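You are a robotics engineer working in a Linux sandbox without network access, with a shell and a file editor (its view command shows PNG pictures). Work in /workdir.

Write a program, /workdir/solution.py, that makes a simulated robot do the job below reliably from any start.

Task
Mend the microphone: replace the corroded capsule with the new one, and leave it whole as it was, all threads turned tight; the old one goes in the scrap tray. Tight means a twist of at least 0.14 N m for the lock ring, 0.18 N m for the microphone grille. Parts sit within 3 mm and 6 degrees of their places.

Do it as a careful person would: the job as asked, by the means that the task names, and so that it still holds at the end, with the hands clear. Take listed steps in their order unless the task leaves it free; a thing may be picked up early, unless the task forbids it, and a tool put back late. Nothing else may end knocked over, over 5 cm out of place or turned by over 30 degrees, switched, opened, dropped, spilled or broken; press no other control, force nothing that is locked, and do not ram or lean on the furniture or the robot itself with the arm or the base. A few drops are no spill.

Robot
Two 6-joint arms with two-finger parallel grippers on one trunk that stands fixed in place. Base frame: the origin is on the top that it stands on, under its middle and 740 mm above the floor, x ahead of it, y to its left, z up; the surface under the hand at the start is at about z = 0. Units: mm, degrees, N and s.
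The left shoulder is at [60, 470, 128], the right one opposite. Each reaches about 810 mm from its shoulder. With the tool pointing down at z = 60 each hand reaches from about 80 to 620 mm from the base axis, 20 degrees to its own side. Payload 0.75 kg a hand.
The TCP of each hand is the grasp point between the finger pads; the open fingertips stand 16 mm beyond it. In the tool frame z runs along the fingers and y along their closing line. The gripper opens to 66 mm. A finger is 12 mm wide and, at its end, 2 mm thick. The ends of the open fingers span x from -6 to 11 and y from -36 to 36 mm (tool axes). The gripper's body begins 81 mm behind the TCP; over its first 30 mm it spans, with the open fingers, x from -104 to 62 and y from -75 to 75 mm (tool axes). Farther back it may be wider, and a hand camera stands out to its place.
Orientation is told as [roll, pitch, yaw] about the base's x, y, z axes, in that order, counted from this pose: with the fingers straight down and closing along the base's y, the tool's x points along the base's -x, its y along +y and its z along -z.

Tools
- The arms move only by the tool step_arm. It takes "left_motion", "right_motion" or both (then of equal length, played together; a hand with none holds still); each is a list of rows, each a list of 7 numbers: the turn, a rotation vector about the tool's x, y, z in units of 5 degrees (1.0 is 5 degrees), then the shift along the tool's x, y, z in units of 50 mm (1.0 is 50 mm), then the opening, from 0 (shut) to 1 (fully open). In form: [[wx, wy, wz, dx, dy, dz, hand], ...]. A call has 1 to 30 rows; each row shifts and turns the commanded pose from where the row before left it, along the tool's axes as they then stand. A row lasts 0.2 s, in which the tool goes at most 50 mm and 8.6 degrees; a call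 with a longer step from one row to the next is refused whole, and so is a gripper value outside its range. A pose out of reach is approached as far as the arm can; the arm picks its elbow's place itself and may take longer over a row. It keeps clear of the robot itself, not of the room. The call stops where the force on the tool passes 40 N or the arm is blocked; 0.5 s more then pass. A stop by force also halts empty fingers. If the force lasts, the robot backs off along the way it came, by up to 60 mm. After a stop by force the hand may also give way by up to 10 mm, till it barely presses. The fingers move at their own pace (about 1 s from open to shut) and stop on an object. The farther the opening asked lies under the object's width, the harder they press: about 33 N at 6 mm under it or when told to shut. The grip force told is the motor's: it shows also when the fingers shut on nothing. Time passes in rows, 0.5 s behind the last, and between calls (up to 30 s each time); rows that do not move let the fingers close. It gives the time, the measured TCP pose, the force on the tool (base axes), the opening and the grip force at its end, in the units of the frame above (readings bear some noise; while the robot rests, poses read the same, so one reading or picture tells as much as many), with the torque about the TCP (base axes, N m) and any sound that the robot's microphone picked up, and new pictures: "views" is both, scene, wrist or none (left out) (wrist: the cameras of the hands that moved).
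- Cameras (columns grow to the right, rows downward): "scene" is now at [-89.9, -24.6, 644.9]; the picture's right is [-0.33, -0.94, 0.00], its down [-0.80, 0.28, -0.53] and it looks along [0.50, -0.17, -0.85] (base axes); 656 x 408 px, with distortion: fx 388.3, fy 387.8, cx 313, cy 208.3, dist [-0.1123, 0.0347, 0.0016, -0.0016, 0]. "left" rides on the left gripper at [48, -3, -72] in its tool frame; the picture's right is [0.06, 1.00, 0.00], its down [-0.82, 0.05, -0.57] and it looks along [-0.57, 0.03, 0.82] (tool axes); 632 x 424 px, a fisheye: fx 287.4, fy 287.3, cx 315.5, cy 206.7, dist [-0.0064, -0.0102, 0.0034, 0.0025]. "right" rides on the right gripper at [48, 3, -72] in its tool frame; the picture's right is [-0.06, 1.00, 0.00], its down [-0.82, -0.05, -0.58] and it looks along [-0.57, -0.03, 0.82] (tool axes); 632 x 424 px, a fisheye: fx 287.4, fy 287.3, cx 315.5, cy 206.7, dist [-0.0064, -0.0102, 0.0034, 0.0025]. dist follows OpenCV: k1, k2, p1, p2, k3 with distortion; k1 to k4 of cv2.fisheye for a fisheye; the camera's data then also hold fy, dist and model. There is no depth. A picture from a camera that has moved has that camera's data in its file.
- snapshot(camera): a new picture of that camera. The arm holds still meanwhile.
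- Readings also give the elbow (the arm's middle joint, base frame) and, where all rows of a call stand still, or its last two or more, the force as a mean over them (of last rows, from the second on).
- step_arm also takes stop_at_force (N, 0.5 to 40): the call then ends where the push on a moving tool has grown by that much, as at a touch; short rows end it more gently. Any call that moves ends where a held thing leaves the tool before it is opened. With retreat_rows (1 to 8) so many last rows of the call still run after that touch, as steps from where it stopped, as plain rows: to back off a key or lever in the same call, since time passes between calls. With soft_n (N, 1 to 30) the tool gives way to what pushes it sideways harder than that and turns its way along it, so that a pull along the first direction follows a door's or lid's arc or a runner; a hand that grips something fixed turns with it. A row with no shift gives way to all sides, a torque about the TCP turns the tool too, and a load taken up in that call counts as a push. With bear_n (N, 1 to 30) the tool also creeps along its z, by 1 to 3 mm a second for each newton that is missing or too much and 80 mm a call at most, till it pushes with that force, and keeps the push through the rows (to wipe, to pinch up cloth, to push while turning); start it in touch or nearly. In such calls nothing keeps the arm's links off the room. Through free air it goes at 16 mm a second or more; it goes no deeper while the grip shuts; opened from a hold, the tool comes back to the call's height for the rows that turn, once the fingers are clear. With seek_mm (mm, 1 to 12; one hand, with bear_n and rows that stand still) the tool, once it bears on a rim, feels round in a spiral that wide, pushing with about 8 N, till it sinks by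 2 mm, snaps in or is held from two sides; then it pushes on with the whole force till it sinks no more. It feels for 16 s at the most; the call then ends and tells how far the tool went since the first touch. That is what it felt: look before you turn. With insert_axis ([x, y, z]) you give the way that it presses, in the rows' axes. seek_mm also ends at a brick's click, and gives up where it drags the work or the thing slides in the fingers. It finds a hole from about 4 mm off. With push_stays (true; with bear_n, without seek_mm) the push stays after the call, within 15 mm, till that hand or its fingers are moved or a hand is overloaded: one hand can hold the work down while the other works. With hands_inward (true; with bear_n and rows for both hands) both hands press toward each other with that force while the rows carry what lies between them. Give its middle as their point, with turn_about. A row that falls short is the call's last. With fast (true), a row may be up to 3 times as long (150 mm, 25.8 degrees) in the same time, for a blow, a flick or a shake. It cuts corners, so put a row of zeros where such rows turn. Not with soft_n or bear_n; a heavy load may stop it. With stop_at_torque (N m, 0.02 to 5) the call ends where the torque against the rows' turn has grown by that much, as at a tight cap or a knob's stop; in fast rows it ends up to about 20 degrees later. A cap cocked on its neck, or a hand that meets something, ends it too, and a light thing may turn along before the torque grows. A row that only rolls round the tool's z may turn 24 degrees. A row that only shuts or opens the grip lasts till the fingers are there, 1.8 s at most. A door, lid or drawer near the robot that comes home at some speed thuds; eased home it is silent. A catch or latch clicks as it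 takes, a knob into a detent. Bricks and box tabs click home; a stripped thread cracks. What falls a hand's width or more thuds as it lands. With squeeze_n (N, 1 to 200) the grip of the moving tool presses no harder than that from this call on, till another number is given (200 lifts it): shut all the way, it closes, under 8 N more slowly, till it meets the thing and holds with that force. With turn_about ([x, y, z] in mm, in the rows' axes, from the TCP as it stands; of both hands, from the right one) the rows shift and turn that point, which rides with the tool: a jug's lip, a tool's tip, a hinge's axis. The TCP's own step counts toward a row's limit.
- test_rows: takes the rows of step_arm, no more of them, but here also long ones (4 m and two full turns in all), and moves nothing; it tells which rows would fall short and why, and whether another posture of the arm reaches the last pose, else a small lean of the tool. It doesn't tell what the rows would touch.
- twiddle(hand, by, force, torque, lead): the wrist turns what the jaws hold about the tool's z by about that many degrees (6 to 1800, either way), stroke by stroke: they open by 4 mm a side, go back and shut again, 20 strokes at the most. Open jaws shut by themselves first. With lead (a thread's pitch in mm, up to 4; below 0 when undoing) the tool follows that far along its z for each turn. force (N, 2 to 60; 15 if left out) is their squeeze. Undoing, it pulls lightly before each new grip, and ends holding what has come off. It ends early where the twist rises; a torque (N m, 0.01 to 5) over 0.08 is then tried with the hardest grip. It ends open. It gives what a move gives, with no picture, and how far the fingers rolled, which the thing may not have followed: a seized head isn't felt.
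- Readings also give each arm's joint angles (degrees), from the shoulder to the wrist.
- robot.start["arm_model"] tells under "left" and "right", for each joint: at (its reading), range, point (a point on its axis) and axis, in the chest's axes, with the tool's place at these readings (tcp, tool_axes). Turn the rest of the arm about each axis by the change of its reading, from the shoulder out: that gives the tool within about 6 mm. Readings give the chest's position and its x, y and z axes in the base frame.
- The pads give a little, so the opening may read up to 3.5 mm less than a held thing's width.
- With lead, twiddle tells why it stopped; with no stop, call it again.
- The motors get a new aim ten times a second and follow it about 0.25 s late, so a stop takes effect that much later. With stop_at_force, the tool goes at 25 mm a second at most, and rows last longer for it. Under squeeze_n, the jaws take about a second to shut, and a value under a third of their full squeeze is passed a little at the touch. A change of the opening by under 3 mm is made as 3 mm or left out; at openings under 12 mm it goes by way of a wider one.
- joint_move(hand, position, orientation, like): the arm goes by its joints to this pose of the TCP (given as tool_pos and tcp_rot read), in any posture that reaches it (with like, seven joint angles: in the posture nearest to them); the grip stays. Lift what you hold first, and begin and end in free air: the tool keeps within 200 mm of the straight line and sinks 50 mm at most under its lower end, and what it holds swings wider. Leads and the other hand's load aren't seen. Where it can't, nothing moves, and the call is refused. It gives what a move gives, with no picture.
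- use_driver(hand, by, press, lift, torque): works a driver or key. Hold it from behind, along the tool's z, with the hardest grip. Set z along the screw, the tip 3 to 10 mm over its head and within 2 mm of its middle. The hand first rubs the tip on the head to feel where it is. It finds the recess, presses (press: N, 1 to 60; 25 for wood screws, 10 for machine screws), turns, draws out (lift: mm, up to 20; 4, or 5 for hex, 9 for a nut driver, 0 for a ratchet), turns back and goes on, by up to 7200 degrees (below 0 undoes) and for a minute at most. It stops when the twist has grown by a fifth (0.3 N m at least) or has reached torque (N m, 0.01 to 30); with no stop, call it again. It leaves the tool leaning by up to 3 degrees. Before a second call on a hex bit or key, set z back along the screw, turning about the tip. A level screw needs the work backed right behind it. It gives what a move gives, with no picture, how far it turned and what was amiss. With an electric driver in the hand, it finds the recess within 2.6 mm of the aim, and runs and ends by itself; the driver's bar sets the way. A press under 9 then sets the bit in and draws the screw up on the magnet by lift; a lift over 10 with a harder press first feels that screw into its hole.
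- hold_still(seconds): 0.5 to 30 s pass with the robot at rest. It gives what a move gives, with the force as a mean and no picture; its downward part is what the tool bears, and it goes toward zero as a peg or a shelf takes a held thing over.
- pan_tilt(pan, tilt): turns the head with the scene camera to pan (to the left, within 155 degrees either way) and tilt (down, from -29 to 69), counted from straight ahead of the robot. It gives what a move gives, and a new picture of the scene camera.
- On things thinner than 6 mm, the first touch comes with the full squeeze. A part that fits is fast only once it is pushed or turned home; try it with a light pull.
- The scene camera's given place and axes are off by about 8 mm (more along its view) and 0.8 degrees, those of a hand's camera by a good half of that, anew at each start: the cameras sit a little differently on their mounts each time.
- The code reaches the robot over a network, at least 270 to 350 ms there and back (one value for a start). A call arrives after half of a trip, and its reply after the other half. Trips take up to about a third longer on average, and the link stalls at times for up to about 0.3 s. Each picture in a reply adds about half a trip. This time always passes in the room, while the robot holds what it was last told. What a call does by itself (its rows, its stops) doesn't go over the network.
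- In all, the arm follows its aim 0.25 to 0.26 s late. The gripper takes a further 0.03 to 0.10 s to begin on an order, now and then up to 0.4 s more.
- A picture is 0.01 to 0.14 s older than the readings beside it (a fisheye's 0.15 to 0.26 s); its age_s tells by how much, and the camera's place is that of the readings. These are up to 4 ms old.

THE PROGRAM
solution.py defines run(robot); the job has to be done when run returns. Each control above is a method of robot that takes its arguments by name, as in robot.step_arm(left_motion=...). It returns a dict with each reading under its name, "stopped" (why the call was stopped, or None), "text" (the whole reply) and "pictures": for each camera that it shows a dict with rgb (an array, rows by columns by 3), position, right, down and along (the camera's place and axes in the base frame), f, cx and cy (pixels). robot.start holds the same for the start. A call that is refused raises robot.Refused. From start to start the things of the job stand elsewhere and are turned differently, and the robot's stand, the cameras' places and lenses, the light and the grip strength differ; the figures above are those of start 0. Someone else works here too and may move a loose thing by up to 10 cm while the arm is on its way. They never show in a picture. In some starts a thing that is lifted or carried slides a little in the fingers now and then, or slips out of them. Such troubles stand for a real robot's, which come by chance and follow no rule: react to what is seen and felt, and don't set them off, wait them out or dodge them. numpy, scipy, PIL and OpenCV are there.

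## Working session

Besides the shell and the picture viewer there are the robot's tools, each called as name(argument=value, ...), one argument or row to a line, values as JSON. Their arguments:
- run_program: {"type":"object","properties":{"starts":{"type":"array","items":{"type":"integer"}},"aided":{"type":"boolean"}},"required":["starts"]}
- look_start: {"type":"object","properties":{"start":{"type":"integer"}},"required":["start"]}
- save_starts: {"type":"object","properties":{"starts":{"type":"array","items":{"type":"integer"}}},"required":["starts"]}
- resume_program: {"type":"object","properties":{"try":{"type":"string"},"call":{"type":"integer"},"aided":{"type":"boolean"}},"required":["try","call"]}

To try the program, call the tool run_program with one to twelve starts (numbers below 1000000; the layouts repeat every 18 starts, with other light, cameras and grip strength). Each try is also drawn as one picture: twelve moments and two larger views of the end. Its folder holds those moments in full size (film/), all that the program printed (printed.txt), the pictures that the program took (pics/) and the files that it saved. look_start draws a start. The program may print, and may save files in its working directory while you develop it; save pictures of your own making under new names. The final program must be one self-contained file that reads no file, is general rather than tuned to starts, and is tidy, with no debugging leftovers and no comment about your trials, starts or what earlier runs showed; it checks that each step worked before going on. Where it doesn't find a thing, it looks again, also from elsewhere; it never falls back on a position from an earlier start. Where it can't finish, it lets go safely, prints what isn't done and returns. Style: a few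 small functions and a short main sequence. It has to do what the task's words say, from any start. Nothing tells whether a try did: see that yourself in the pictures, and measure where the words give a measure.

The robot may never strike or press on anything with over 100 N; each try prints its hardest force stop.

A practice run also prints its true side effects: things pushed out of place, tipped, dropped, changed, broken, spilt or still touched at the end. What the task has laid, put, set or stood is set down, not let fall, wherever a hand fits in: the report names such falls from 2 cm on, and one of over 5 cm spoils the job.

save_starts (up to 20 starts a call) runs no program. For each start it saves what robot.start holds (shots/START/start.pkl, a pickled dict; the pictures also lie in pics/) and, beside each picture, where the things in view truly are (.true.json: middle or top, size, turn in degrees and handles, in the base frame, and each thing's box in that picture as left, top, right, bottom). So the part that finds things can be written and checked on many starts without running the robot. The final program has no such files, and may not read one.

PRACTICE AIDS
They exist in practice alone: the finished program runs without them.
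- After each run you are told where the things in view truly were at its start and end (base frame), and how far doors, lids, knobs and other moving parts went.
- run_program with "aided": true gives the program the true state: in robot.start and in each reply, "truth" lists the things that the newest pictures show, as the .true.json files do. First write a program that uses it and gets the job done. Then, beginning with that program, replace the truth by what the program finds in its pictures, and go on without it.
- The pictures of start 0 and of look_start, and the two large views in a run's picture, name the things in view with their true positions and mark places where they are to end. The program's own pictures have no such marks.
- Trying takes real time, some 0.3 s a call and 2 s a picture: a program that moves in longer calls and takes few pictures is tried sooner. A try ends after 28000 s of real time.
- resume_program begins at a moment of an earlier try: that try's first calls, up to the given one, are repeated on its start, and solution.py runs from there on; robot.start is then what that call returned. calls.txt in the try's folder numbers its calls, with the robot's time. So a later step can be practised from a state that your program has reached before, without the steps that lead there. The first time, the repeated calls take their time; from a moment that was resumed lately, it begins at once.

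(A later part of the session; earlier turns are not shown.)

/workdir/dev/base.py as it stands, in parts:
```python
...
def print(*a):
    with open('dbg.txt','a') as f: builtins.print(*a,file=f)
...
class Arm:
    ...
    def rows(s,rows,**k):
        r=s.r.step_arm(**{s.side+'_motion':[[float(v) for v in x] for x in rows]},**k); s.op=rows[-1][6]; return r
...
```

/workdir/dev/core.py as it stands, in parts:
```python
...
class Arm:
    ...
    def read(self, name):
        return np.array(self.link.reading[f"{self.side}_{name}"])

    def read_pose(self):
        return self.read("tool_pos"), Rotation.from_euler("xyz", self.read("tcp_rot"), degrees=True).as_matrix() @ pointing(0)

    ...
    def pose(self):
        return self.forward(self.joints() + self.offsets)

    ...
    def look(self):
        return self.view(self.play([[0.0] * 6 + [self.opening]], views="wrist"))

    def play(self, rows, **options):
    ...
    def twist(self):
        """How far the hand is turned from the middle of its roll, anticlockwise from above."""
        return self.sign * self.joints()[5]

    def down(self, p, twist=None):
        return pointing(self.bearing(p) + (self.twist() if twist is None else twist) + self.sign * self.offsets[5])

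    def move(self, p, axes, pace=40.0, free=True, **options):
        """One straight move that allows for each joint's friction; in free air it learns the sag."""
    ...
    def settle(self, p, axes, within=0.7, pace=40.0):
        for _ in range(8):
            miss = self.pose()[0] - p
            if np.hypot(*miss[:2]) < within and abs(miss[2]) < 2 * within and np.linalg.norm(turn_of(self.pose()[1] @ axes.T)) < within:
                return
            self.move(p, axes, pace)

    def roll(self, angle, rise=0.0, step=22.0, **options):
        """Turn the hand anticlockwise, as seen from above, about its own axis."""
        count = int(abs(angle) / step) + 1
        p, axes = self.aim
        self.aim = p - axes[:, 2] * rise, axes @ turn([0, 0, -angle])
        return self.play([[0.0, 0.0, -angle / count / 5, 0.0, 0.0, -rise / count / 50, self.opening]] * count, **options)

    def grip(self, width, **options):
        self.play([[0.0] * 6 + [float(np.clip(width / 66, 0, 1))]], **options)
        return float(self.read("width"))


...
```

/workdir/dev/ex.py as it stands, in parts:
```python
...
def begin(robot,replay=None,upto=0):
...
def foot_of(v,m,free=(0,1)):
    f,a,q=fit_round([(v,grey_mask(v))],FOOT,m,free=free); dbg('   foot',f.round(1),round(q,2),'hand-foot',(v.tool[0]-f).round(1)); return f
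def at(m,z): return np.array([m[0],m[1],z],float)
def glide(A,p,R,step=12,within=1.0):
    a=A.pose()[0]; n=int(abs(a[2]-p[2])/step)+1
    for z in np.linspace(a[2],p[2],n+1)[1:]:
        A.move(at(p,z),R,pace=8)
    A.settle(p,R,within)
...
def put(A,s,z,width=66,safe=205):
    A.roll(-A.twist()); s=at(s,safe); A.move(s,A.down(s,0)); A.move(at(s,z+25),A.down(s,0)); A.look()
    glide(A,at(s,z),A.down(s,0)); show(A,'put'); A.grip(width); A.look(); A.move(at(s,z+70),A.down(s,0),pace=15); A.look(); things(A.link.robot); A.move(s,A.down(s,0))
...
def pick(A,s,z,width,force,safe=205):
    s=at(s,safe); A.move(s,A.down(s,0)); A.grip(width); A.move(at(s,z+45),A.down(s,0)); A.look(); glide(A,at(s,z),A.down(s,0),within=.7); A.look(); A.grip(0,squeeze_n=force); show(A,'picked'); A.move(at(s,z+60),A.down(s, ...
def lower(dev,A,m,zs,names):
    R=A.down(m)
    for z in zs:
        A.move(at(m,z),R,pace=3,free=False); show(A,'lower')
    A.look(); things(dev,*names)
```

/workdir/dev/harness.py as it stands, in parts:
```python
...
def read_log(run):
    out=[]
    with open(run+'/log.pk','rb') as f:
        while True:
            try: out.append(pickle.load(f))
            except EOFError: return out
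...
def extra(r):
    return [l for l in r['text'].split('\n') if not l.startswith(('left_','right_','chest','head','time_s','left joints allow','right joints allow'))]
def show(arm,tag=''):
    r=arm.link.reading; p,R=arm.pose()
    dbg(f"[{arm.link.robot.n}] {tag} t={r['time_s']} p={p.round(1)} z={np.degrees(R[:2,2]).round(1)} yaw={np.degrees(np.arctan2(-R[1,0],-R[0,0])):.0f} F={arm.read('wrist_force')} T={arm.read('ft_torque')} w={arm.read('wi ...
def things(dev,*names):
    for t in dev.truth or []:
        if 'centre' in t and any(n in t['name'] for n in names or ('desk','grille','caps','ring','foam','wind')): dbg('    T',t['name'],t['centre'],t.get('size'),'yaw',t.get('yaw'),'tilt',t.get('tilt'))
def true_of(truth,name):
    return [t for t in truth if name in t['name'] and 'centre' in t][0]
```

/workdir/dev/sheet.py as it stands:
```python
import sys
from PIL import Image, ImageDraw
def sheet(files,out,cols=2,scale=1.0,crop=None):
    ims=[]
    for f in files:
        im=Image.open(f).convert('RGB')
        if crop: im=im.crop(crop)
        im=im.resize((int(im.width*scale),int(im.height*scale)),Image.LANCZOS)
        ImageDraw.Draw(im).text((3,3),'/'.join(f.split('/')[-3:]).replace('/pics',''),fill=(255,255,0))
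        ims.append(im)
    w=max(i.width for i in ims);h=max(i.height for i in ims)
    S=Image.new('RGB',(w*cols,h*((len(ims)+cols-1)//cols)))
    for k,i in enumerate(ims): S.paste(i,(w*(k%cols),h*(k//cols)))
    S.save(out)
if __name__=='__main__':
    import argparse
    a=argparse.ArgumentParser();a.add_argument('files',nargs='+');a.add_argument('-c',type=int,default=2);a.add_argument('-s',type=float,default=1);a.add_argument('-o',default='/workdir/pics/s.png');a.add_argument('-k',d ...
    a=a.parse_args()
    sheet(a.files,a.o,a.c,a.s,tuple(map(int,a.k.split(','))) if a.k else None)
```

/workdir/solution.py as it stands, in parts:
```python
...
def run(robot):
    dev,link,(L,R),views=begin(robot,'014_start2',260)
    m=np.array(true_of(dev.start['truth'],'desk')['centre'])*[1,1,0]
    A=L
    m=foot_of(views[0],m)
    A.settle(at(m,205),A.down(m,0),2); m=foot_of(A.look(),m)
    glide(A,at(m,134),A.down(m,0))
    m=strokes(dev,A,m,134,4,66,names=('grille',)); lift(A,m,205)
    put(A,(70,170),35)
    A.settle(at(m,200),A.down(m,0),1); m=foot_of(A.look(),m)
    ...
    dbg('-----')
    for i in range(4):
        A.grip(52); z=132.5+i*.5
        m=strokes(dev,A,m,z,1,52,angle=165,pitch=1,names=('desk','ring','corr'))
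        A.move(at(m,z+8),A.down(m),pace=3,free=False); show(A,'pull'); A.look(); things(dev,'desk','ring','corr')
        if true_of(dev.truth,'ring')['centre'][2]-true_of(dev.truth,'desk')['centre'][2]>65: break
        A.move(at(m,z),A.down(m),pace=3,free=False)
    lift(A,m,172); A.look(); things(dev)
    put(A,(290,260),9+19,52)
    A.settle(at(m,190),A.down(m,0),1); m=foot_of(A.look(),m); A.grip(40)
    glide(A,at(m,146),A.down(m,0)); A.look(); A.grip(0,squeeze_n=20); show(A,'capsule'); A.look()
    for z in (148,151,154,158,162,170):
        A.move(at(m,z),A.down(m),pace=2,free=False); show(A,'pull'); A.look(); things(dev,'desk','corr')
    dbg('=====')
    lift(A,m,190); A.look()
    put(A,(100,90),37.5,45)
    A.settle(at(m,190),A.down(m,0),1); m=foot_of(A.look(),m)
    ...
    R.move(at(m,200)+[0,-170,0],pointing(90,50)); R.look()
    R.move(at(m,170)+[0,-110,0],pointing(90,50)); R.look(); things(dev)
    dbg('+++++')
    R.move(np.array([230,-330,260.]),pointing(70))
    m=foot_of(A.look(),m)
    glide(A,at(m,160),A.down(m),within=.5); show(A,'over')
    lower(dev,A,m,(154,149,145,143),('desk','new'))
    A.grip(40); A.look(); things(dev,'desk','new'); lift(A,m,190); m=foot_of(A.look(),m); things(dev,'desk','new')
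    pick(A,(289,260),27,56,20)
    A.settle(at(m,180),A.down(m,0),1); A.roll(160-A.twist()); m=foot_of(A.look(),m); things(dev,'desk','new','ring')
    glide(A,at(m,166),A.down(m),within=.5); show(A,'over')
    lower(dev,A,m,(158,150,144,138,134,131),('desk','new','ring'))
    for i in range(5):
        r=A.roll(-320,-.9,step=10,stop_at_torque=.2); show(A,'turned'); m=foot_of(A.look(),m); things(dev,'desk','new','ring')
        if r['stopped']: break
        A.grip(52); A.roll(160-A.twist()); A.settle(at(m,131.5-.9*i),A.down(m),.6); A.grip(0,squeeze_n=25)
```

resume_program(
  try="014_start2",
  call=260,
  aided=true,
)

```text
start 2: the program ran to its end; ended at 518 s after 62 calls; force stops 0; side effects: mic body is still touched; picture: runs/015_start2/film.png
truly, at the start (base frame, mm): desk microphone middle [176.0, 15.0, 60.0], turned -108.0 degrees; new capsule middle [225.0, 170.0, 29.0], turned -90.0 degrees; microphone grille middle [176.0, 15.0, 134.0], turned -108.0 degrees; scrap tray top [229.0, -184.0, 4.0], turned -71.0 degrees; scrap tray middle [229.0, -184.0, 15.0], turned -71.0 degrees; microphone board middle [285.0, 220.0, 11.0], turned -90.0 degrees; microphone leaflet middle [571.0, -28.0, 133.0], turned -95.0 degrees; blue plug middle [449.0, 296.0, 15.0], turned 49.0 degrees; blue plug middle [487.0, 296.0, 15.0], turned 42.0 degrees; red plug middle [521.0, 296.0, 15.0], turned 42.0 degrees; teal t-shirt middle [522.0, -352.0, 44.0], its own corners (two of the hem, then the upper outer ends) [[428.0, -360.0, 4.0], [532.0, -334.0, 2.0], [441.0, -481.0, 12.0], [453.0, -293.0, 1.0]], the middle of its top edge [632.0, -384.0, 4.0], 12% lying open; red plug middle [559.0, 296.0, 15.0], turned 76.0 degrees; blue patch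 lead middle [468.0, 393.0, 11.0]
truly, at the end (base frame, mm): desk microphone middle [174.0, 18.0, 60.0], turned -111.0 degrees; new capsule middle [249.0, 87.0, 13.0], turned 100.0 degrees; foam sock middle [110.0, 291.0, 15.0], turned -106.0 degrees; lock ring middle [293.0, 262.0, 16.0], turned -61.0 degrees; microphone grille middle [71.0, 173.0, 34.0], turned -46.0 degrees; corroded capsule middle [100.0, 92.0, 18.0], turned -117.0 degrees; scrap tray top [229.0, -184.0, 4.0], turned -71.0 degrees; scrap tray middle [229.0, -184.0, 15.0], turned -71.0 degrees; microphone board middle [285.0, 220.0, 11.0], turned -90.0 degrees; teal t-shirt middle [522.0, -352.0, 44.0], its own corners (two of the hem, then the upper outer ends) [[428.0, -360.0, 4.0], [532.0, -334.0, 2.0], [441.0, -481.0, 12.0], [453.0, -293.0, 1.0]], the middle of its top edge [632.0, -384.0, 4.0], 12% lying open; microphone leaflet middle [571.0, -28.0, 133.0], turned -95.0 degrees; blue plug middle [449.0, 296.0, 15.0], turned 49.0 degrees; blue plug middle [487.0, 296.0, 15.0], turned 42.0 degrees
```

```bash
cd /workdir; for d in $(ls -d runs/015*); do cat $d/dbg.txt | sed -n '/+++++/,$p'; done; wc -l runs/015_start2/calls.txt
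```

```text
+++++
   foot [173.7  14.3   0. ] 0.77 hand-foot [  0.7   0.2 184.9]
[267] over t=428.8 p=[174.2  14.4 160.2] z=[0.1 0.2] yaw=-78 F=[-0.9  8.2 -3.8] T=[-0.15  0.02 -0.01] w=20.8 g=18.7  
[268] lower t=430.3 p=[172.8  13.9 155.5] z=[-0.2 -0. ] yaw=-78 F=[ 0.4 -7.3  2.8] T=[0.23 0.05 0.01] w=20.8 g=18.9  
[269] lower t=431.7 p=[172.6  14.  148. ] z=[-0.1 -0.2] yaw=-78 F=[-0.2 -2.7  2.8] T=[ 0.2  -0.01  0.05] w=20.8 g=18.6  
[270] lower t=432.9 p=[172.8  14.  146.6] z=[-0.1 -0.1] yaw=-78 F=[-1.  1.  7.] T=[0.22 0.01 0.  ] w=20.8 g=18.7  
[271] lower t=433.9 p=[172.8  13.9 146.5] z=[-0.1 -0.1] yaw=-78 F=[-1.6  0.9 11.1] T=[ 0.27 -0.02 -0.01] w=20.8 g=18.8  
    T desk microphone [174.0, 16.0, 60.0] [124.0, 124.0, 120.0] yaw -109.0 tilt 0
    T new capsule [174.0, 15.0, 127.0] [26.0, 26.0, 36.0] yaw -110.0 tilt 0
    T desk microphone [174.0, 16.0, 60.0] [124.0, 124.0, 120.0] yaw -109.0 tilt 0
    T new capsule [174.0, 16.0, 127.0] [26.0, 26.0, 36.0] yaw -109.0 tilt 0
[278] lifted t=444.6 p=[174.9  14.2 189. ] z=[ 0.3 -0. ] yaw=-78 F=[ 0.7  0.1 -3.8] T=[-0.12 -0.05  0.02] w=39.7 g=0.0  
   foot [173.3  14.    0. ] 0.82 hand-foot [  1.7   0.2 189.5]
    T desk microphone [174.0, 16.0, 60.0] [124.0, 124.0, 120.0] yaw -109.0 tilt 0
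    T new capsule [174.0, 16.0, 127.0] [26.0, 26.0, 36.0] yaw -109.0 tilt 0
[292] picked t=464.3 p=[289.3 259.7  27. ] z=[-0. -0.] yaw=-44 F=[-3.   2.8  0.6] T=[-0.16 -0.1   0.04] w=37.3 g=18.9  
   foot [172.2  14.1   0. ] 0.86 hand-foot [  2.    0.2 182.3]
    T desk microphone [174.0, 16.0, 60.0] [124.0, 124.0, 120.0] yaw -109.0 tilt 0
    T new capsule [174.0, 16.0, 127.0] [26.0, 26.0, 36.0] yaw -109.0 tilt 0
    T lock ring [293.0, 262.0, 16.0] [38.0, 38.0, 15.0] yaw -61.0 tilt 0
[307] over t=485.6 p=[172.3  13.7 166.6] z=[ 0.3 -0.3] yaw=81 F=[ 0.6 -0.6  1. ] T=[-0.05 -0.04  0.01] w=0.0 g=6.7  
[308] lower t=487.0 p=[172.3  14.4 160.6] z=[ 0.2 -0.2] yaw=81 F=[ 0.3 -1.6  3.3] T=[ 0.17 -0.04  0.01] w=0.0 g=7.0  
[309] lower t=488.4 p=[172.7  13.3 160.5] z=[ 0.3 -0.7] yaw=81 F=[-1.3  1.9 16. ] T=[0.26 0.04 0.03] w=0.0 g=6.7  
[310] lower t=489.7 p=[172.8  12.9 160.6] z=[ 0.4 -1.2] yaw=82 F=[-1.7  9.2 17.3] T=[ 0.02 -0.02 -0.01] w=0.0 g=6.2  
[311] lower t=490.9 p=[172.7  12.9 160.6] z=[ 0.4 -1.7] yaw=82 F=[-1.   5.5 28.8] T=[0.41 0.03 0.02] w=0.0 g=6.9  
[312] lower t=492.2 p=[172.7  12.9 160.6] z=[ 0.5 -2.2] yaw=82 F=[-1.9  6.3 32.6] T=[0.39 0.06 0.01] w=0.0 g=6.5  
[313] lower t=493.5 p=[172.7  12.8 160.6] z=[ 0.6 -2.5] yaw=81 F=[-1.7  6.5 36.4] T=[0.44 0.07 0.05] w=0.0 g=7.1  
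    T desk microphone [174.0, 16.0, 60.0] [124.0, 124.0, 120.0] yaw -109.0 tilt 0
    T new capsule [174.0, 14.0, 127.0] [26.0, 26.0, 36.0] yaw -109.0 tilt 2
    T lock ring [293.0, 262.0, 16.0] [38.0, 38.0, 15.0] yaw -61.0 tilt 0
[316] turned t=507.0 p=[157.3   6.2 145. ] z=[-0.4 -2. ] yaw=120 F=[-4.9 -2.  12.8] T=[-0.15  0.04  0.05] w=0.0 g=7.2  
   foot [172.4  13.3   0. ] 0.63 hand-foot [-15.2  -7.  144.9]
    T desk microphone [174.0, 15.0, 60.0] [124.0, 124.0, 120.0] yaw -109.0 tilt 0
    T new capsule [175.0, 16.0, 127.0] [26.0, 26.0, 36.0] yaw -107.0 tilt 0
    T lock ring [293.0, 262.0, 16.0] [38.0, 38.0, 15.0] yaw -61.0 tilt 0
[321] turned t=516.4 p=[172.5  11.4 129.9] z=[-0.2 -0.5] yaw=79 F=[ 1.  -4.6 -0.3] T=[-0.11  0.02 -0.03] w=25.4 g=23.7 stopped in row 3 (left hand): the torque grew by the amount asked; the commanded pose is now the measured one ['stopped in row 3 (left hand): the torque grew by the amount asked; the commanded pose is now the measured one']
   foot [172.8  15.9   0. ] 0.7 hand-foot [ -0.1  -4.4 129.9]
    T desk microphone [174.0, 18.0, 60.0] [124.0, 124.0, 120.0] yaw -111.0 tilt 0
    T new capsule [249.0, 87.0, 13.0] [26.0, 26.0, 36.0] yaw 100.0 tilt 96
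    T lock ring [293.0, 262.0, 16.0] [38.0, 38.0, 15.0] yaw -61.0 tilt 0
322 runs/015_start2/calls.txt
```

```bash
cd /workdir; cat > dev/calls.py <<'E'
import sys; sys.path.insert(0,'/workdir/dev')
from harness import *
log=read_log('/workdir/runs/'+sys.argv[1]); a,b=int(sys.argv[2]),int(sys.argv[3])
for i,(n,k,r) in enumerate(log):
    if a<=i<=b and 'left_tool_pos' in r:
        s='left' if 'left_motion' in k else 'right'; rows=np.array(k.get(s+'_motion',[[0]*7]))
        print(i,r['time_s'],s[0],len(rows),(rows[:,:6].sum(0)*[5,5,5,50,50,50]).round(1),round(rows[-1,6],2),{x:y for x,y in k.items() if 'motion' not in x} or '',r[s+'_tool_pos'],'F',r[s+'_wrist_force'],'Tz',r[s+'_ft_torque'][2],'w',r[s+'_width'],r[s+'_grip_force'],extra(r) or '',[p['file'].split('/')[-1] for p in r['pictures'].values()] or '')
E
python3 dev/calls.py 015_start2 288 298; cd runs/015_start2/pics; ls *.png | tr '\n' ' '
```

```text
288 459.2 l 2 [ 0.3 -0.1 -0.2  0.  -1.7 10.7] 0.85  [289.6, 263.0, 24.9] F [0.5, -1.1, 3.4] Tz -0.05 w 55.6 0.1  
289 460.2 l 1 [-0.1 -0.5 -0.1 -4.4  0.4 -3.7] 0.85  [289.5, 263.1, 24.6] F [-3.2, 3.3, 1.8] Tz 0.03 w 55.6 0.0  
290 461.3 l 1 [-0.  -0.3  0.  -1.3 -0.1 -1.7] 0.85  [290.0, 262.3, 24.5] F [-0.9, 1.8, 0.1] Tz -0.02 w 55.6 0.0  
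291 462.3 l 1 [0. 0. 0. 0. 0. 0.] 0.85 {'views': 'wrist'} [290.2, 262.1, 24.6] F [-1.8, 1.9, 0.1] Tz -0.02 w 55.6 0.0  ['337_left.png']
292 464.3 l 1 [0. 0. 0. 0. 0. 0.] 0.0 {'squeeze_n': 20} [290.5, 261.9, 25.5] F [-3.0, 2.8, 0.6] Tz 0.04 w 37.3 18.9  
293 466.5 l 2 [ -0.3  -0.3  -0.2  -2.1   2.9 -63.4] 0.0  [293.9, 262.1, 84.2] F [-1.2, 1.4, 0.4] Tz 0.03 w 0.0 6.8 ['stopped in row 2 (left hand): the held thing left the tool; the commanded pose is now the measured one'] 
294 467.6 l 1 [0. 0. 0. 0. 0. 0.] 0.0 {'views': 'wrist'} [293.9, 262.1, 84.2] F [-0.5, 1.1, 0.0] Tz 0.01 w 0.0 6.8  ['340_left.png']
295 469.3 l 3 [  -0.2   -0.7   -0.2   -7.3    1.8 -115. ] 0.0  [298.9, 258.4, 192.4] F [-0.4, -0.3, -3.7] Tz -0.01 w 0.0 6.1  
296 471.5 l 7 [   0.    -0.8   33.1 -139.5 -233.8   16.9] 0.0  [172.4, 12.4, 172.1] F [-2.0, 7.8, -3.2] Tz -0.01 w 0.0 6.7  
297 472.6 l 1 [  0.5  -1.    0.    1.5   4.3 -10.5] 0.0  [175.8, 12.9, 174.2] F [-1.2, 2.0, -3.5] Tz -0.02 w 0.0 6.1  
298 473.7 l 1 [0.4 0.3 0.  2.8 0.4 0.6] 0.0  [176.1, 13.2, 174.6] F [0.7, -3.1, -1.8] Tz -0.01 w 0.0 7.0  
304_right.png 306_left.png 317_left.png 319_left.png 324_left.png 329_left.png 337_left.png 340_left.png 349_left.png 361_left.png 365_left.png 370_left.png 
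```

```bash
cd /workdir; python3 dev/calls.py 013_start2 176 178; cd runs/015_start2/pics; python3 ../../../dev/sheet.py ../../013_start2/pics/213_left.png 329_left.png 337_left.png 340_left.png -c 4 -k 190,0,450,280 -s 1.5
```

```text
176 303.6 l 2 [ 0.2  0.1 -0.2 -0.1  0.   9.6] 0.0  [290.7, 262.0, 27.2] F [-0.3, 0.9, 9.5] Tz 0.02 w 37.5 18.0  
177 305.8 l 1 [0. 0. 0. 0. 0. 0.] 0.79  [290.7, 262.0, 27.2] F [-1.2, -0.6, -0.7] Tz -0.01 w 51.6 0.0  
178 306.9 l 1 [0. 0. 0. 0. 0. 0.] 0.79 {'views': 'wrist'} [290.7, 262.0, 27.2] F [0.5, 0.2, -1.0] Tz 0.0 w 51.6 0.0  ['213_left.png']
```

View /workdir/pics/s.png

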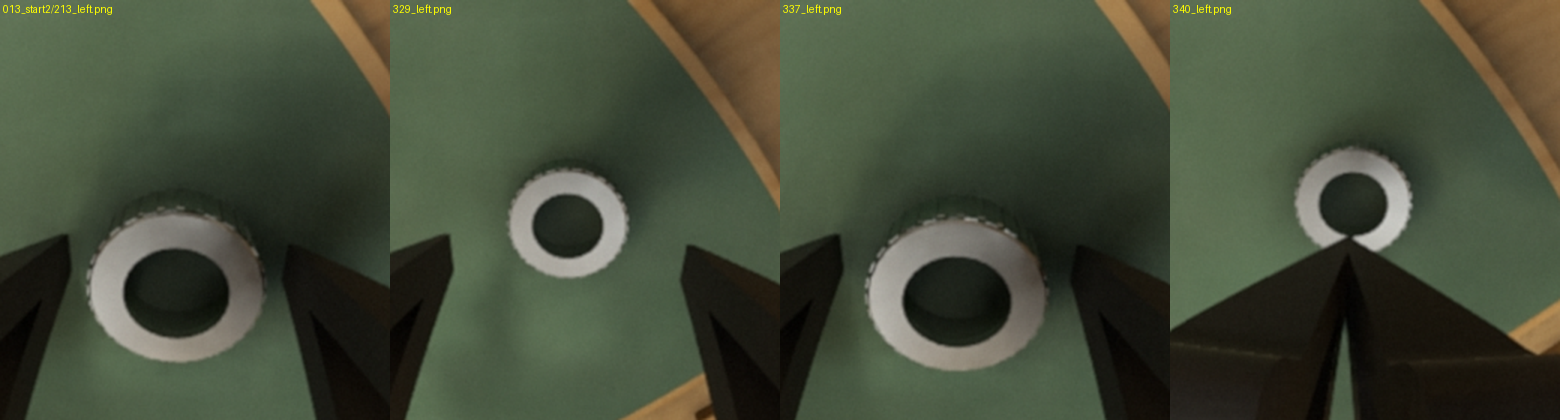

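```bash
cd /workdir; cp solution.py dev/x15.py; python3 - <<'E'
s=open('solution.py').read()
s=s.replace("begin(robot,'014_start2',260)","begin(robot,'015_start2',291)")
s=s[:s.index("    pick(A,(289,260)")]+'''    s=at((289,260),205); z=27; A.move(s,A.down(s,0)); A.grip(56); A.move(at(s,z+45),A.down(s,0)); A.look(); glide(A,at(s,z),A.down(s,0),within=.7); A.look()
    dbg('#####')
    for i in range(5):
        t=np.array(true_of(dev.truth,'ring')['centre'])-[0.3,2,0]
        if i: A.move(at(t,z+20),A.down(s,0)); glide(A,at(t,z),A.down(s,0),within=.7)
        A.grip(0,squeeze_n=20); show(A,'picked')
        for h in ((32,40,60,90) if i!=2 else (90,)):
            r=A.move(at(t,h),A.down(s,0),pace=40 if i>1 else 4); show(A,'up')
            if r['stopped']: break
        A.look(); things(dev,'ring')
        if not r['stopped']: glide(A,at(t,z),A.down(s,0),within=3)
        A.grip(56); A.look(); things(dev,'ring')
'''
open('solution.py','w').write(s)
E
```

```text
(no output)
```

resume_program(
  try="015_start2",
  call=291,
  aided=true,
)

```text
start 2: the program ran to its end; ended at 574 s after 82 calls; force stops 0; side effects: none; picture: runs/016_start2/film.png
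truly, at the start (base frame, mm): desk microphone middle [176.0, 15.0, 60.0], turned -108.0 degrees; new capsule middle [225.0, 170.0, 29.0], turned -90.0 degrees; microphone grille middle [176.0, 15.0, 134.0], turned -108.0 degrees; scrap tray top [229.0, -184.0, 4.0], turned -71.0 degrees; scrap tray middle [229.0, -184.0, 15.0], turned -71.0 degrees; microphone board middle [285.0, 220.0, 11.0], turned -90.0 degrees; microphone leaflet middle [571.0, -28.0, 133.0], turned -95.0 degrees; blue plug middle [449.0, 296.0, 15.0], turned 49.0 degrees; blue plug middle [487.0, 296.0, 15.0], turned 42.0 degrees; red plug middle [521.0, 296.0, 15.0], turned 42.0 degrees; teal t-shirt middle [522.0, -352.0, 44.0], its own corners (two of the hem, then the upper outer ends) [[428.0, -360.0, 4.0], [532.0, -334.0, 2.0], [441.0, -481.0, 12.0], [453.0, -293.0, 1.0]], the middle of its top edge [632.0, -384.0, 4.0], 12% lying open; red plug middle [559.0, 296.0, 15.0], turned 76.0 degrees; blue patch lead middle [468.0, 393.0, 11.0]
truly, at the end (base frame, mm): desk microphone middle [174.0, 16.0, 60.0], turned -109.0 degrees; new capsule middle [174.0, 16.0, 127.0], turned -109.0 degrees; foam sock middle [110.0, 291.0, 15.0], turned -106.0 degrees; lock ring middle [294.0, 262.0, 16.0], turned -62.0 degrees; microphone grille middle [71.0, 173.0, 34.0], turned -46.0 degrees; corroded capsule middle [100.0, 92.0, 18.0], turned -117.0 degrees; scrap tray top [229.0, -184.0, 4.0], turned -71.0 degrees; microphone board middle [285.0, 220.0, 11.0], turned -90.0 degrees; blue plug middle [449.0, 296.0, 15.0], turned 49.0 degrees; blue plug middle [487.0, 296.0, 15.0], turned 42.0 degrees; blue patch lead middle [468.0, 393.0, 11.0]; red plug middle [521.0, 296.0, 15.0], turned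 42.0 degrees; short lead board middle [540.0, 360.0, 5.0], turned -90.0 degrees; red plug middle [559.0, 296.0, 15.0], turned 76.0 degrees; red patch lead middle [540.0, 392.0, 11.0]; scrap tray middle [229.0, -184.0, 15.0], turned -71.0 degrees
```

```bash
cd /workdir; for d in $(ls -d runs/016*); do cat $d/dbg.txt | sed -n '/#####/,$p' | cut -c1-200; done
```

```text
#####
[292] picked t=466.2 p=[290.1 260.1  27.1] z=[0.2 0.1] yaw=-44 F=[-1.   1.2  0.8] T=[ 0.16  0.07 -0.01] w=37.3 g=18.8  
[293] up t=467.6 p=[288.8 261.   29.6] z=[-0.4  0.5] yaw=-44 F=[ 0.4 -0.4 -3.3] T=[0.02 0.04 0.  ] w=37.3 g=18.6  
[294] up t=469.1 p=[288.1 259.2  39.5] z=[-0.2  0.3] yaw=-44 F=[ 0.3 -0.3 -4.3] T=[-0.1  -0.11  0.02] w=37.3 g=19.1  
[295] up t=471.2 p=[288.5 258.7  59.3] z=[0. 0.] yaw=-45 F=[-0.4 -0.4 -4.2] T=[-0.13 -0.09 -0.01] w=37.3 g=19.3  
[296] up t=473.7 p=[289.3 260.3  89.9] z=[0. 0.] yaw=-45 F=[ 0.6  0.3 -5. ] T=[-0.12 -0.14  0.01] w=37.3 g=19.2  
    T lock ring [290.0, 263.0, 80.0] [38.0, 38.0, 15.0] yaw -51.0 tilt 0
    T lock ring [289.0, 261.0, 16.0] [38.0, 38.0, 15.0] yaw -50.0 tilt 0
[311] picked t=492.9 p=[288.1 259.   26.1] z=[-0.   0.3] yaw=-44 F=[ 1.  -1.5  0.2] T=[-0.01  0.04  0.04] w=37.0 g=18.7  
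[312] up t=494.1 p=[287.8 258.7  30.3] z=[-0.3  0.3] yaw=-45 F=[-0.9  0.1 -4.9] T=[-0.08 -0.15 -0.01] w=37.0 g=18.5  
[313] up t=495.6 p=[287.9 259.7  38.9] z=[-0.1  0.2] yaw=-45 F=[-0.2 -0.9 -4.6] T=[-0.12 -0.06  0.07] w=37.0 g=18.9  
[314] up t=497.6 p=[288.9 258.7  60. ] z=[-0.   0.1] yaw=-44 F=[ 0.3 -1.1 -3.8] T=[-0.04  0.01  0.  ] w=37.0 g=18.2  
[315] up t=500.1 p=[289.9 257.4  91.1] z=[-0. -0.] yaw=-45 F=[-0.2  0.  -4.9] T=[-0.1  -0.12  0.01] w=37.0 g=18.7  
    T lock ring [291.0, 260.0, 82.0] [38.0, 38.0, 15.0] yaw -51.0 tilt 0
    T lock ring [290.0, 261.0, 16.0] [38.0, 38.0, 15.0] yaw -52.0 tilt 0
[328] picked t=517.3 p=[289.4 259.5  27.2] z=[-0.2  0.3] yaw=-45 F=[-1.   1.   2.6] T=[-0.01 -0.05  0.  ] w=35.6 g=15.7  
[329] up t=518.5 p=[288.6 258.4  88.4] z=[-0.2  0.3] yaw=-44 F=[ 0.  -0.1 -3.6] T=[-0.08 -0.07  0.01] w=35.4 g=19.0  
    T lock ring [290.0, 260.0, 78.0] [38.0, 38.0, 15.0] yaw -59.0 tilt 0
    T lock ring [292.0, 261.0, 16.0] [38.0, 38.0, 15.0] yaw -59.0 tilt 0
[343] picked t=536.6 p=[291.8 259.7  27.6] z=[0.2 0.1] yaw=-44 F=[0.7 0.4 5.5] T=[ 0.1   0.01 -0.04] w=35.4 g=19.2  
[344] up t=537.6 p=[289.3 261.   28.3] z=[-0.5  0.4] yaw=-44 F=[ 1.   0.2 -4.2] T=[-0.05 -0.12 -0.06] w=35.4 g=18.6  
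[345] up t=538.7 p=[291.  258.3  36.9] z=[-0.3  0.2] yaw=-45 F=[ 0.3  0.6 -3.8] T=[-0.12 -0.09  0.03] w=35.4 g=18.6  
[346] up t=539.8 p=[291.4 257.4  60.1] z=[ 0.1 -0.2] yaw=-45 F=[-0.3 -0.5 -4.1] T=[-0.06 -0.08  0.04] w=35.4 g=18.3  
[347] up t=540.8 p=[292.2 257.8  89.3] z=[0.2 0. ] yaw=-45 F=[ 0.4  0.1 -4.2] T=[-0.1  -0.04  0.01] w=35.4 g=18.2  
    T lock ring [293.0, 260.0, 79.0] [38.0, 38.0, 15.0] yaw -61.0 tilt 0
    T lock ring [293.0, 262.0, 16.0] [38.0, 38.0, 15.0] yaw -61.0 tilt 0
[360] picked t=558.0 p=[291.6 261.3  26.5] z=[-0.1  0.2] yaw=-44 F=[-1.8  2.2  2.2] T=[ 0.01  0.05 -0.01] w=35.1 g=18.7  
[361] up t=559.1 p=[290.7 261.6  30.1] z=[-0.4  0.4] yaw=-45 F=[-0.2  0.6 -3.5] T=[-0.09 -0.12  0.01] w=35.1 g=19.1  
[362] up t=560.1 p=[292.5 259.7  38.4] z=[-0.2  0.4] yaw=-45 F=[ 0.9  1.  -4.7] T=[-0.08 -0.1   0.01] w=35.1 g=18.5  
[363] up t=561.2 p=[292.8 259.3  57.9] z=[-0.   0.1] yaw=-45 F=[ 0.3 -0.1 -3.7] T=[-0.08 -0.12  0.01] w=35.1 g=18.5  
[364] up t=562.2 p=[293.6 259.1  90. ] z=[ 0.3 -0.2] yaw=-45 F=[-0.8 -0.1 -4.2] T=[-0.08 -0.08 -0.02] w=35.1 g=17.9  
    T lock ring [295.0, 261.0, 80.0] [38.0, 38.0, 15.0] yaw -61.0 tilt 1
    T lock ring [294.0, 262.0, 16.0] [38.0, 38.0, 15.0] yaw -62.0 tilt 0
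```

```bash
cd /workdir; wc -l runs/016_start2/calls.txt; python3 - <<'E'
s=open('solution.py').read()
s=s.replace("begin(robot,'015_start2',291)","begin(robot,'016_start2',373)")
s+='''    dbg('@@@@@')
    t=np.array([293.5,260,0]); A.move(at(t,z+20),A.down(s,0)); glide(A,at(t,z),A.down(s,0),within=.7); A.grip(0,squeeze_n=25); show(A,'picked')
    A.move(at(t,60),A.down(s,0),pace=10); A.move(at(t,190),A.down(s,0))
    A.settle(at(m,180),A.down(m,0),1); A.roll(160-A.twist()); m=foot_of(A.look(),m); things(dev,'desk','new','ring')
    glide(A,at(m,166),A.down(m),within=.5); show(A,'over')
    lower(dev,A,m,(158,150,144,138,134,131),('desk','new','ring'))
    assert A.pose()[0][2]<136
    for i in range(5):
        r=A.roll(-320,-.9,step=10,stop_at_torque=.2); show(A,'turned'); m=foot_of(A.look(),m); things(dev,'desk','new','ring')
        if r['stopped']: break
        A.grip(52); A.roll(160-A.twist()); A.settle(at(m,131.5-.9*i),A.down(m),.6); A.grip(0,squeeze_n=25)
'''
open('solution.py','w').write(s)
E
```

```text
373 runs/016_start2/calls.txt
```

resume_program(
  try="016_start2",
  call=373,
  aided=true,
)

```text
start 2: the program crashed; ended at 635 s after 43 calls; force stops 1, the hardest at 50 N; side effects: mic capsule is still touched; picture: runs/017_start2/film.png
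truly, at the start (base frame, mm): desk microphone middle [176.0, 15.0, 60.0], turned -108.0 degrees; new capsule middle [225.0, 170.0, 29.0], turned -90.0 degrees; microphone grille middle [176.0, 15.0, 134.0], turned -108.0 degrees; scrap tray top [229.0, -184.0, 4.0], turned -71.0 degrees; scrap tray middle [229.0, -184.0, 15.0], turned -71.0 degrees; microphone board middle [285.0, 220.0, 11.0], turned -90.0 degrees; microphone leaflet middle [571.0, -28.0, 133.0], turned -95.0 degrees; blue plug middle [449.0, 296.0, 15.0], turned 49.0 degrees; blue plug middle [487.0, 296.0, 15.0], turned 42.0 degrees; red plug middle [521.0, 296.0, 15.0], turned 42.0 degrees; teal t-shirt middle [522.0, -352.0, 44.0], its own corners (two of the hem, then the upper outer ends) [[428.0, -360.0, 4.0], [532.0, -334.0, 2.0], [441.0, -481.0, 12.0], [453.0, -293.0, 1.0]], the middle of its top edge [632.0, -384.0, 4.0], 12% lying open; red plug middle [559.0, 296.0, 15.0], turned 76.0 degrees; blue patch lead middle [468.0, 393.0, 11.0]
truly, at the end (base frame, mm): desk microphone middle [174.0, 16.0, 60.0], turned -109.0 degrees; new capsule middle [174.0, 15.0, 127.0], turned -109.0 degrees; foam sock middle [110.0, 291.0, 15.0], turned -106.0 degrees; lock ring middle [277.0, 251.0, 16.0], turned -74.0 degrees; microphone grille middle [71.0, 173.0, 34.0], turned -46.0 degrees; corroded capsule middle [100.0, 92.0, 18.0], turned -117.0 degrees; scrap tray top [229.0, -184.0, 4.0], turned -71.0 degrees; scrap tray middle [229.0, -184.0, 15.0], turned -71.0 degrees; microphone board middle [286.0, 219.0, 11.0], turned -90.0 degrees; teal t-shirt middle [522.0, -352.0, 44.0], its own corners (two of the hem, then the upper outer ends) [[428.0, -360.0, 4.0], [532.0, -334.0, 2.0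], [441.0, -481.0, 12.0], [453.0, -293.0, 1.0]], the middle of its top edge [632.0, -384.0, 4.0], 12% lying open; microphone leaflet middle [571.0, -28.0, 133.0], turned -95.0 degrees; blue plug middle [487.0, 296.0, 15.0], turned 42.0 degrees
Traceback (most recent call last):
  File "solution.py", line 67, in run
    assert A.pose()[0][2]<136
           ^^^^^^^^^^^^^^^^^^
AssertionError
```

```bash
cd /workdir; for d in $(ls -d runs/017*); do cat $d/dbg.txt | sed -n '/@@@@@/,$p' | cut -c1-220; done
```

```text
@@@@@
[387] picked t=598.2 p=[284.1 254.1  40.4] z=[-0.3 -0.7] yaw=-45 F=[-3.4 -0.4 22.8] T=[0.03 0.25 0.11] w=0.0 g=18.0  ['stops so far: 1, the hardest at 50 N']
   foot [172.1  14.1   0. ] 0.88 hand-foot [  1.3   2.3 186.3]
    T desk microphone [174.0, 16.0, 60.0] [124.0, 124.0, 120.0] yaw -109.0 tilt 0
    T new capsule [174.0, 16.0, 127.0] [26.0, 26.0, 36.0] yaw -109.0 tilt 0
    T lock ring [277.0, 251.0, 16.0] [38.0, 38.0, 15.0] yaw -74.0 tilt 0
[409] over t=626.0 p=[171.2  16.8 169.2] z=[-0.2  0.9] yaw=81 F=[ 0.3  1.1 -1.7] T=[-0.06 -0.11 -0.01] w=0.0 g=18.2  ['stops so far: 1, the hardest at 50 N']
[410] lower t=627.6 p=[171.3  16.1 164. ] z=[-0.1  0.6] yaw=81 F=[ 0.6 -3.2  2.7] T=[ 0.15 -0.03  0.03] w=0.0 g=18.0  ['stops so far: 1, the hardest at 50 N']
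[411] lower t=629.3 p=[171.4  16.4 160.6] z=[-0.1  0.2] yaw=81 F=[ 0.8 -2.8 12.9] T=[ 0.16  0.   -0.01] w=0.0 g=17.7  ['stops so far: 1, the hardest at 50 N']
[412] lower t=630.5 p=[171.4  16.6 160.4] z=[ 0.1 -0.5] yaw=82 F=[ 0.7 -2.5 16.9] T=[0.19 0.09 0.04] w=0.0 g=18.1  ['stops so far: 1, the hardest at 50 N']
[413] lower t=631.8 p=[171.4  16.3 160.5] z=[ 0.2 -1. ] yaw=81 F=[ 0.3  1.1 21.1] T=[ 0.26  0.07 -0.01] w=0.0 g=17.5  ['stops so far: 1, the hardest at 50 N']
[414] lower t=633.0 p=[171.4  16.4 160.5] z=[ 0.3 -1.5] yaw=81 F=[-0.1 -0.5 24.1] T=[0.2  0.09 0.03] w=0.0 g=17.4  ['stops so far: 1, the hardest at 50 N']
[415] lower t=634.0 p=[171.4  16.5 160.3] z=[ 0.5 -2.1] yaw=81 F=[ 0.1 -1.  27.4] T=[ 0.2   0.07 -0.05] w=0.0 g=17.8  ['stops so far: 1, the hardest at 50 N']
    T desk microphone [174.0, 16.0, 60.0] [124.0, 124.0, 120.0] yaw -109.0 tilt 0
    T new capsule [174.0, 15.0, 127.0] [26.0, 26.0, 36.0] yaw -109.0 tilt 0
    T lock ring [277.0, 251.0, 16.0] [38.0, 38.0, 15.0] yaw -74.0 tilt 0
```

```bash
cd /workdir; python3 dev/calls.py 016_start2 371 373;  python3 dev/calls.py 017_start2 372 381 | cut -c1-330
```

```text
371 571.2 l 2 [-0.1 -0.1  0.3  1.1 -0.7 10.5] 0.0  [294.1, 262.4, 25.5] F [1.6, -0.5, 2.2] Tz 0.08 w 35.1 18.8  
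372 572.5 l 1 [0. 0. 0. 0. 0. 0.] 0.85  [293.9, 262.5, 25.2] F [1.3, -0.1, 2.5] Tz 0.04 w 56.2 0.1  
373 573.5 l 1 [0. 0. 0. 0. 0. 0.] 0.85 {'views': 'wrist'} [293.8, 262.6, 25.1] F [2.2, -0.2, 1.2] Tz 0.05 w 56.2 0.0  ['424_left.png']
372 572.5 l 1 [0. 0. 0. 0. 0. 0.] 0.85  [293.9, 262.5, 25.2] F [1.3, -0.1, 2.5] Tz 0.04 w 56.2 0.1  
373 573.5 l 1 [0. 0. 0. 0. 0. 0.] 0.85 {'views': 'wrist'} [293.8, 262.6, 25.1] F [2.2, -0.2, 1.2] Tz 0.05 w 56.2 0.0  ['424_left.png']
374 583.0 l 1 [ -0.   -1.2  -0.2  -5.5   1.8 -26.7] 0.85  [291.8, 263.5, 61.5] F [-0.2, 0.1, -3.8] Tz -0.01 w 55.6 0.0 ['stops so far: 1, the hardest at 50 N'] 
375 584.3 l 2 [ 0.6  2.   0.1  7.2  0.6 11. ] 0.85  [291.3, 264.5, 58.6] F [0.6, -1.0, 2.7] Tz 0.0 w 55.6 0.1 ['stops so far: 1, the hardest at 50 N'] 
376 585.6 l 2 [ 0.3  0.3 -0.1  2.3  0.5 10. ] 0.85  [290.0, 265.9, 47.6] F [0.4, -1.4, 2.6] Tz -0.01 w 55.6 0.1 ['stops so far: 1, the hardest at 50 N'] 
377 586.8 l 2 [ 0.1 -0.2 -0.2 -0.7  0.4  8.2] 0.85  [291.2, 267.1, 39.3] F [0.9, -0.7, 3.0] Tz 0.01 w 55.6 0.0 ['stops so far: 1, the hardest at 50 N'] 
378 588.0 l 2 [-0.3 -0.1  0.3 -0.4 -1.2  8.4] 0.85  [291.6, 266.9, 38.2] F [-4.6, 5.4, 31.3] Tz -0.21 w 55.4 0.1 ['stops so far: 1, the hardest at 50 N'] 
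379 589.0 l 1 [-0.1  0.1 -0.3  0.8 -0.9  0.4] 0.85  [291.8, 266.6, 38.2] F [-4.6, 6.4, 32.9] Tz -0.23 w 55.4 0.0 ['stops so far: 1, the hardest at 50 N'] 
380 590.1 l 1 [-0.1 -0.3 -0.5 -1.8 -0.8 -1. ] 0.85  [291.7, 266.1, 38.5] F [-6.4, 9.1, 32.2] Tz -0.31 w 55.1 0.1 ['stops so far: 1, the hardest at 50 N'] 
381 591.2 l 1 [-0.   0.2 -0.5  1.5 -0.7  0.8] 0.85  [291.7, 265.9, 38.7] F [-4.3, 7.5, 30.4] Tz -0.28 w 55.1 0.0 ['stops so far: 1, the hardest at 50 N'] 
```

```bash
cd /workdir; python3 - <<'E'
s=open('dev/x15.py').read()
s=s.replace("begin(robot,'014_start2',260)","begin(robot,'013_start2',169)")
s=s[:s.index("    put(A,(290,260)")]+'''    dbg('@@@@@')
    A.roll(160-A.twist()); m=foot_of(A.look(),m); things(dev,'desk','corr','ring')
    glide(A,at(m,162),A.down(m),within=.5); show(A,'over')
    lower(dev,A,m,(156,150,144,138,134,131),('desk','corr','ring'))
    assert A.pose()[0][2]<136
    for i in range(5):
        r=A.roll(-320,-.9,step=10,stop_at_torque=.2); show(A,'turned'); m=foot_of(A.look(),m); things(dev,'desk','corr','ring')
        if r['stopped']: break
        A.grip(52); A.roll(160-A.twist()); A.settle(at(m,131.5-.9*i),A.down(m),.6); A.grip(0,squeeze_n=25)
    for i in range(4):
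        A.roll(-3,0,free=False) if 0 else A.roll(-3); A.look(); show(A,'more'); things(dev,'desk','ring')
'''
open('solution.py','w').write(s)
E
python3 dev/calls.py 013_start2 168 170 | cut -c1-200
```

```text
168 292.2 l 3 [  0.   -0.3  -0.   -0.    0.6 -14.4] 0.0  [176.1, 13.4, 167.9] F [0.7, 0.0, -4.4] Tz -0.02 w 37.5 17.6  
169 293.4 l 1 [0. 0. 0. 0. 0. 0.] 0.0 {'views': 'wrist'} [175.9, 13.1, 168.5] F [-0.4, -0.7, -4.3] Tz -0.03 w 37.5 18.3  ['203_left.png']
170 294.7 l 1 [ 0.   0.  -0.2  0.   0.   0. ] 0.0  [176.0, 13.0, 169.0] F [0.0, -4.3, -1.5] Tz 0.01 w 37.5 18.4  
```

resume_program(
  try="013_start2",
  call=169,
  aided=true,
)

```text
start 2: the program crashed; ended at 313 s after 13 calls; force stops 0; side effects: mic ring is still touched; picture: runs/018_start2/film.png
truly, at the start (base frame, mm): desk microphone middle [176.0, 15.0, 60.0], turned -108.0 degrees; new capsule middle [225.0, 170.0, 29.0], turned -90.0 degrees; microphone grille middle [176.0, 15.0, 134.0], turned -108.0 degrees; scrap tray top [229.0, -184.0, 4.0], turned -71.0 degrees; scrap tray middle [229.0, -184.0, 15.0], turned -71.0 degrees; microphone board middle [285.0, 220.0, 11.0], turned -90.0 degrees; microphone leaflet middle [571.0, -28.0, 133.0], turned -95.0 degrees; blue plug middle [449.0, 296.0, 15.0], turned 49.0 degrees; blue plug middle [487.0, 296.0, 15.0], turned 42.0 degrees; red plug middle [521.0, 296.0, 15.0], turned 42.0 degrees; teal t-shirt middle [522.0, -352.0, 44.0], its own corners (two of the hem, then the upper outer ends) [[428.0, -360.0, 4.0], [532.0, -334.0, 2.0], [441.0, -481.0, 12.0], [453.0, -293.0, 1.0]], the middle of its top edge [632.0, -384.0, 4.0], 12% lying open; red plug middle [559.0, 296.0, 15.0], turned 76.0 degrees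; blue patch lead middle [468.0, 393.0, 11.0]
truly, at the end (base frame, mm): desk microphone middle [174.0, 16.0, 60.0], turned -109.0 degrees; new capsule middle [225.0, 170.0, 29.0], turned -90.0 degrees; foam sock middle [110.0, 291.0, 15.0], turned -106.0 degrees; lock ring middle [174.0, 17.0, 124.0], turned 62.0 degrees; microphone grille middle [71.0, 173.0, 34.0], turned -46.0 degrees; corroded capsule middle [174.0, 17.0, 127.0], turned -106.0 degrees; scrap tray top [229.0, -184.0, 4.0], turned -71.0 degrees; scrap tray middle [229.0, -184.0, 15.0], turned -71.0 degrees; microphone board middle [285.0, 220.0, 11.0], turned -90.0 degrees; teal t-shirt middle [522.0, -352.0, 44.0], its own corners (two of the hem, then the upper outer ends) [[428.0, -360.0, 4.0], [532.0, -334.0, 2.0], [441.0, -481.0, 12.0], [453.0, -293.0, 1.0]], the middle of its top edge [632.0, -384.0, 4.0], 12% lying open; microphone leaflet middle [571.0, -28.0, 133.0], turned -95.0 degrees; blue plug middle [449.0, 296.0, 15.0], turned 49.0 degrees; blue plug middle [487.0, 296.0, 15.0], turned 42.0 degrees
Traceback (most recent call last):
  File "solution.py", line 31, in run
    assert A.pose()[0][2]<136
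           ^^^^^^^^^^^^^^^^^^
AssertionError
```

```bash
cd /workdir; for d in $(ls -d runs/018*); do cat $d/dbg.txt | sed -n '/@@@@@/,$p' | cut -c1-200; done
```

```text
@@@@@
   foot [172.4  14.    0. ] 0.81 hand-foot [  1.9  -1.3 174.3]
    T desk microphone [174.0, 16.0, 60.0] [124.0, 124.0, 120.0] yaw -109.0 tilt 0
    T lock ring [176.0, 17.0, 163.0] [38.0, 38.0, 15.0] yaw 63.0 tilt 1
    T corroded capsule [174.0, 16.0, 127.0] [26.0, 26.0, 36.0] yaw -107.0 tilt 0
[175] over t=303.6 p=[172.3  14.1 162.8] z=[ 0.2 -0.1] yaw=81 F=[-0.8 -0.9  0.3] T=[0.17 0.08 0.  ] w=35.1 g=18.6  
[176] lower t=305.3 p=[172.   14.  156.5] z=[ 0.2 -0.2] yaw=81 F=[ 0.8 -3.2  0.8] T=[ 0.15 -0.03  0.03] w=35.1 g=18.4  
[177] lower t=306.6 p=[172.1  13.4 153.8] z=[ 0.2 -0.5] yaw=81 F=[ 0.3 -1.7  2.3] T=[0.15 0.   0.02] w=35.1 g=18.5  
[178] lower t=307.8 p=[172.3  13.2 148.4] z=[ 0.2 -0.6] yaw=81 F=[ 0.1 -2.2  2.3] T=[ 0.17  0.01 -0.03] w=35.1 g=18.4  
[179] lower t=309.0 p=[172.   13.7 142.7] z=[ 0.2 -0.7] yaw=81 F=[ 0.6 -1.8  2. ] T=[ 0.2   0.   -0.02] w=35.1 g=19.3  
[180] lower t=310.3 p=[172.2  13.  138.8] z=[ 0.2 -0.7] yaw=81 F=[ 0.3 -2.7  3.1] T=[ 0.16 -0.02  0.04] w=35.1 g=18.3  
[181] lower t=311.4 p=[172.1  12.9 136.4] z=[ 0.3 -0.8] yaw=81 F=[ 0.5 -3.   2.9] T=[0.15 0.01 0.01] w=35.1 g=18.5  
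    T desk microphone [174.0, 16.0, 60.0] [124.0, 124.0, 120.0] yaw -109.0 tilt 0
    T lock ring [174.0, 17.0, 124.0] [38.0, 38.0, 15.0] yaw 62.0 tilt 4
    T corroded capsule [174.0, 17.0, 127.0] [26.0, 26.0, 36.0] yaw -106.0 tilt 2
```

```bash
cd /workdir; python3 - <<'E'
s=open('solution.py').read()
s=s.replace("begin(robot,'013_start2',169)","begin(robot,'018_start2',182)")
s=s[:s.index("    assert A.pose")]+'''    dbg('&&&&&')
    A.play([[0.]*7]*3,bear_n=4); show(A,'bear'); A.look(); things(dev,'desk','corr','ring')
    for i in range(5):
        r=A.roll(-320,0,step=11,stop_at_torque=.2,bear_n=4); show(A,'turned'); A.aim=A.read_pose(); z=A.pose()[0][2]; m=foot_of(A.look(),m); things(dev,'desk','corr','ring')
        if r['stopped']: break
        A.grip(52); A.roll(160-A.twist()); A.settle(at(m,z),A.down(m),.6); A.grip(0,squeeze_n=25); show(A,'grip')
    for i in range(4):
        A.roll(-3); A.look(); show(A,'more'); things(dev,'desk','ring')
'''
open('solution.py','w').write(s)
E
```

```text
(no output)
```

resume_program(
  try="018_start2",
  call=182,
  aided=true,
)

```text
start 2: the program ran to its end; ended at 396 s after 45 calls; force stops 0; side effects: mic ring is still touched; picture: runs/019_start2/film.png
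truly, at the start (base frame, mm): desk microphone middle [176.0, 15.0, 60.0], turned -108.0 degrees; new capsule middle [225.0, 170.0, 29.0], turned -90.0 degrees; microphone grille middle [176.0, 15.0, 134.0], turned -108.0 degrees; scrap tray top [229.0, -184.0, 4.0], turned -71.0 degrees; scrap tray middle [229.0, -184.0, 15.0], turned -71.0 degrees; microphone board middle [285.0, 220.0, 11.0], turned -90.0 degrees; microphone leaflet middle [571.0, -28.0, 133.0], turned -95.0 degrees; blue plug middle [449.0, 296.0, 15.0], turned 49.0 degrees; blue plug middle [487.0, 296.0, 15.0], turned 42.0 degrees; red plug middle [521.0, 296.0, 15.0], turned 42.0 degrees; teal t-shirt middle [522.0, -352.0, 44.0], its own corners (two of the hem, then the upper outer ends) [[428.0, -360.0, 4.0], [532.0, -334.0, 2.0], [441.0, -481.0, 12.0], [453.0, -293.0, 1.0]], the middle of its top edge [632.0, -384.0, 4.0], 12% lying open; red plug middle [559.0, 296.0, 15.0], turned 76.0 degrees; blue patch lead middle [468.0, 393.0, 11.0]
truly, at the end (base frame, mm): desk microphone middle [174.0, 16.0, 60.0], turned -110.0 degrees; new capsule middle [225.0, 170.0, 29.0], turned -90.0 degrees; foam sock middle [110.0, 291.0, 15.0], turned -106.0 degrees; lock ring middle [174.0, 16.0, 119.0], turned 74.0 degrees; microphone grille middle [71.0, 173.0, 34.0], turned -46.0 degrees; corroded capsule middle [174.0, 16.0, 127.0], turned -108.0 degrees; scrap tray top [229.0, -184.0, 4.0], turned -71.0 degrees; scrap tray middle [229.0, -184.0, 15.0], turned -71.0 degrees; microphone board middle [285.0, 220.0, 11.0], turned -90.0 degrees; teal t-shirt middle [522.0, -352.0, 44.0], its own corners (two of the hem, then the upper outer ends) [[428.0, -360.0, 4.0], [532.0, -334.0, 2.0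], [441.0, -481.0, 12.0], [453.0, -293.0, 1.0]], the middle of its top edge [632.0, -384.0, 4.0], 12% lying open; microphone leaflet middle [571.0, -28.0, 133.0], turned -95.0 degrees; blue plug middle [449.0, 296.0, 15.0], turned 49.0 degrees; blue plug middle [487.0, 296.0, 15.0], turned 42.0 degrees
```

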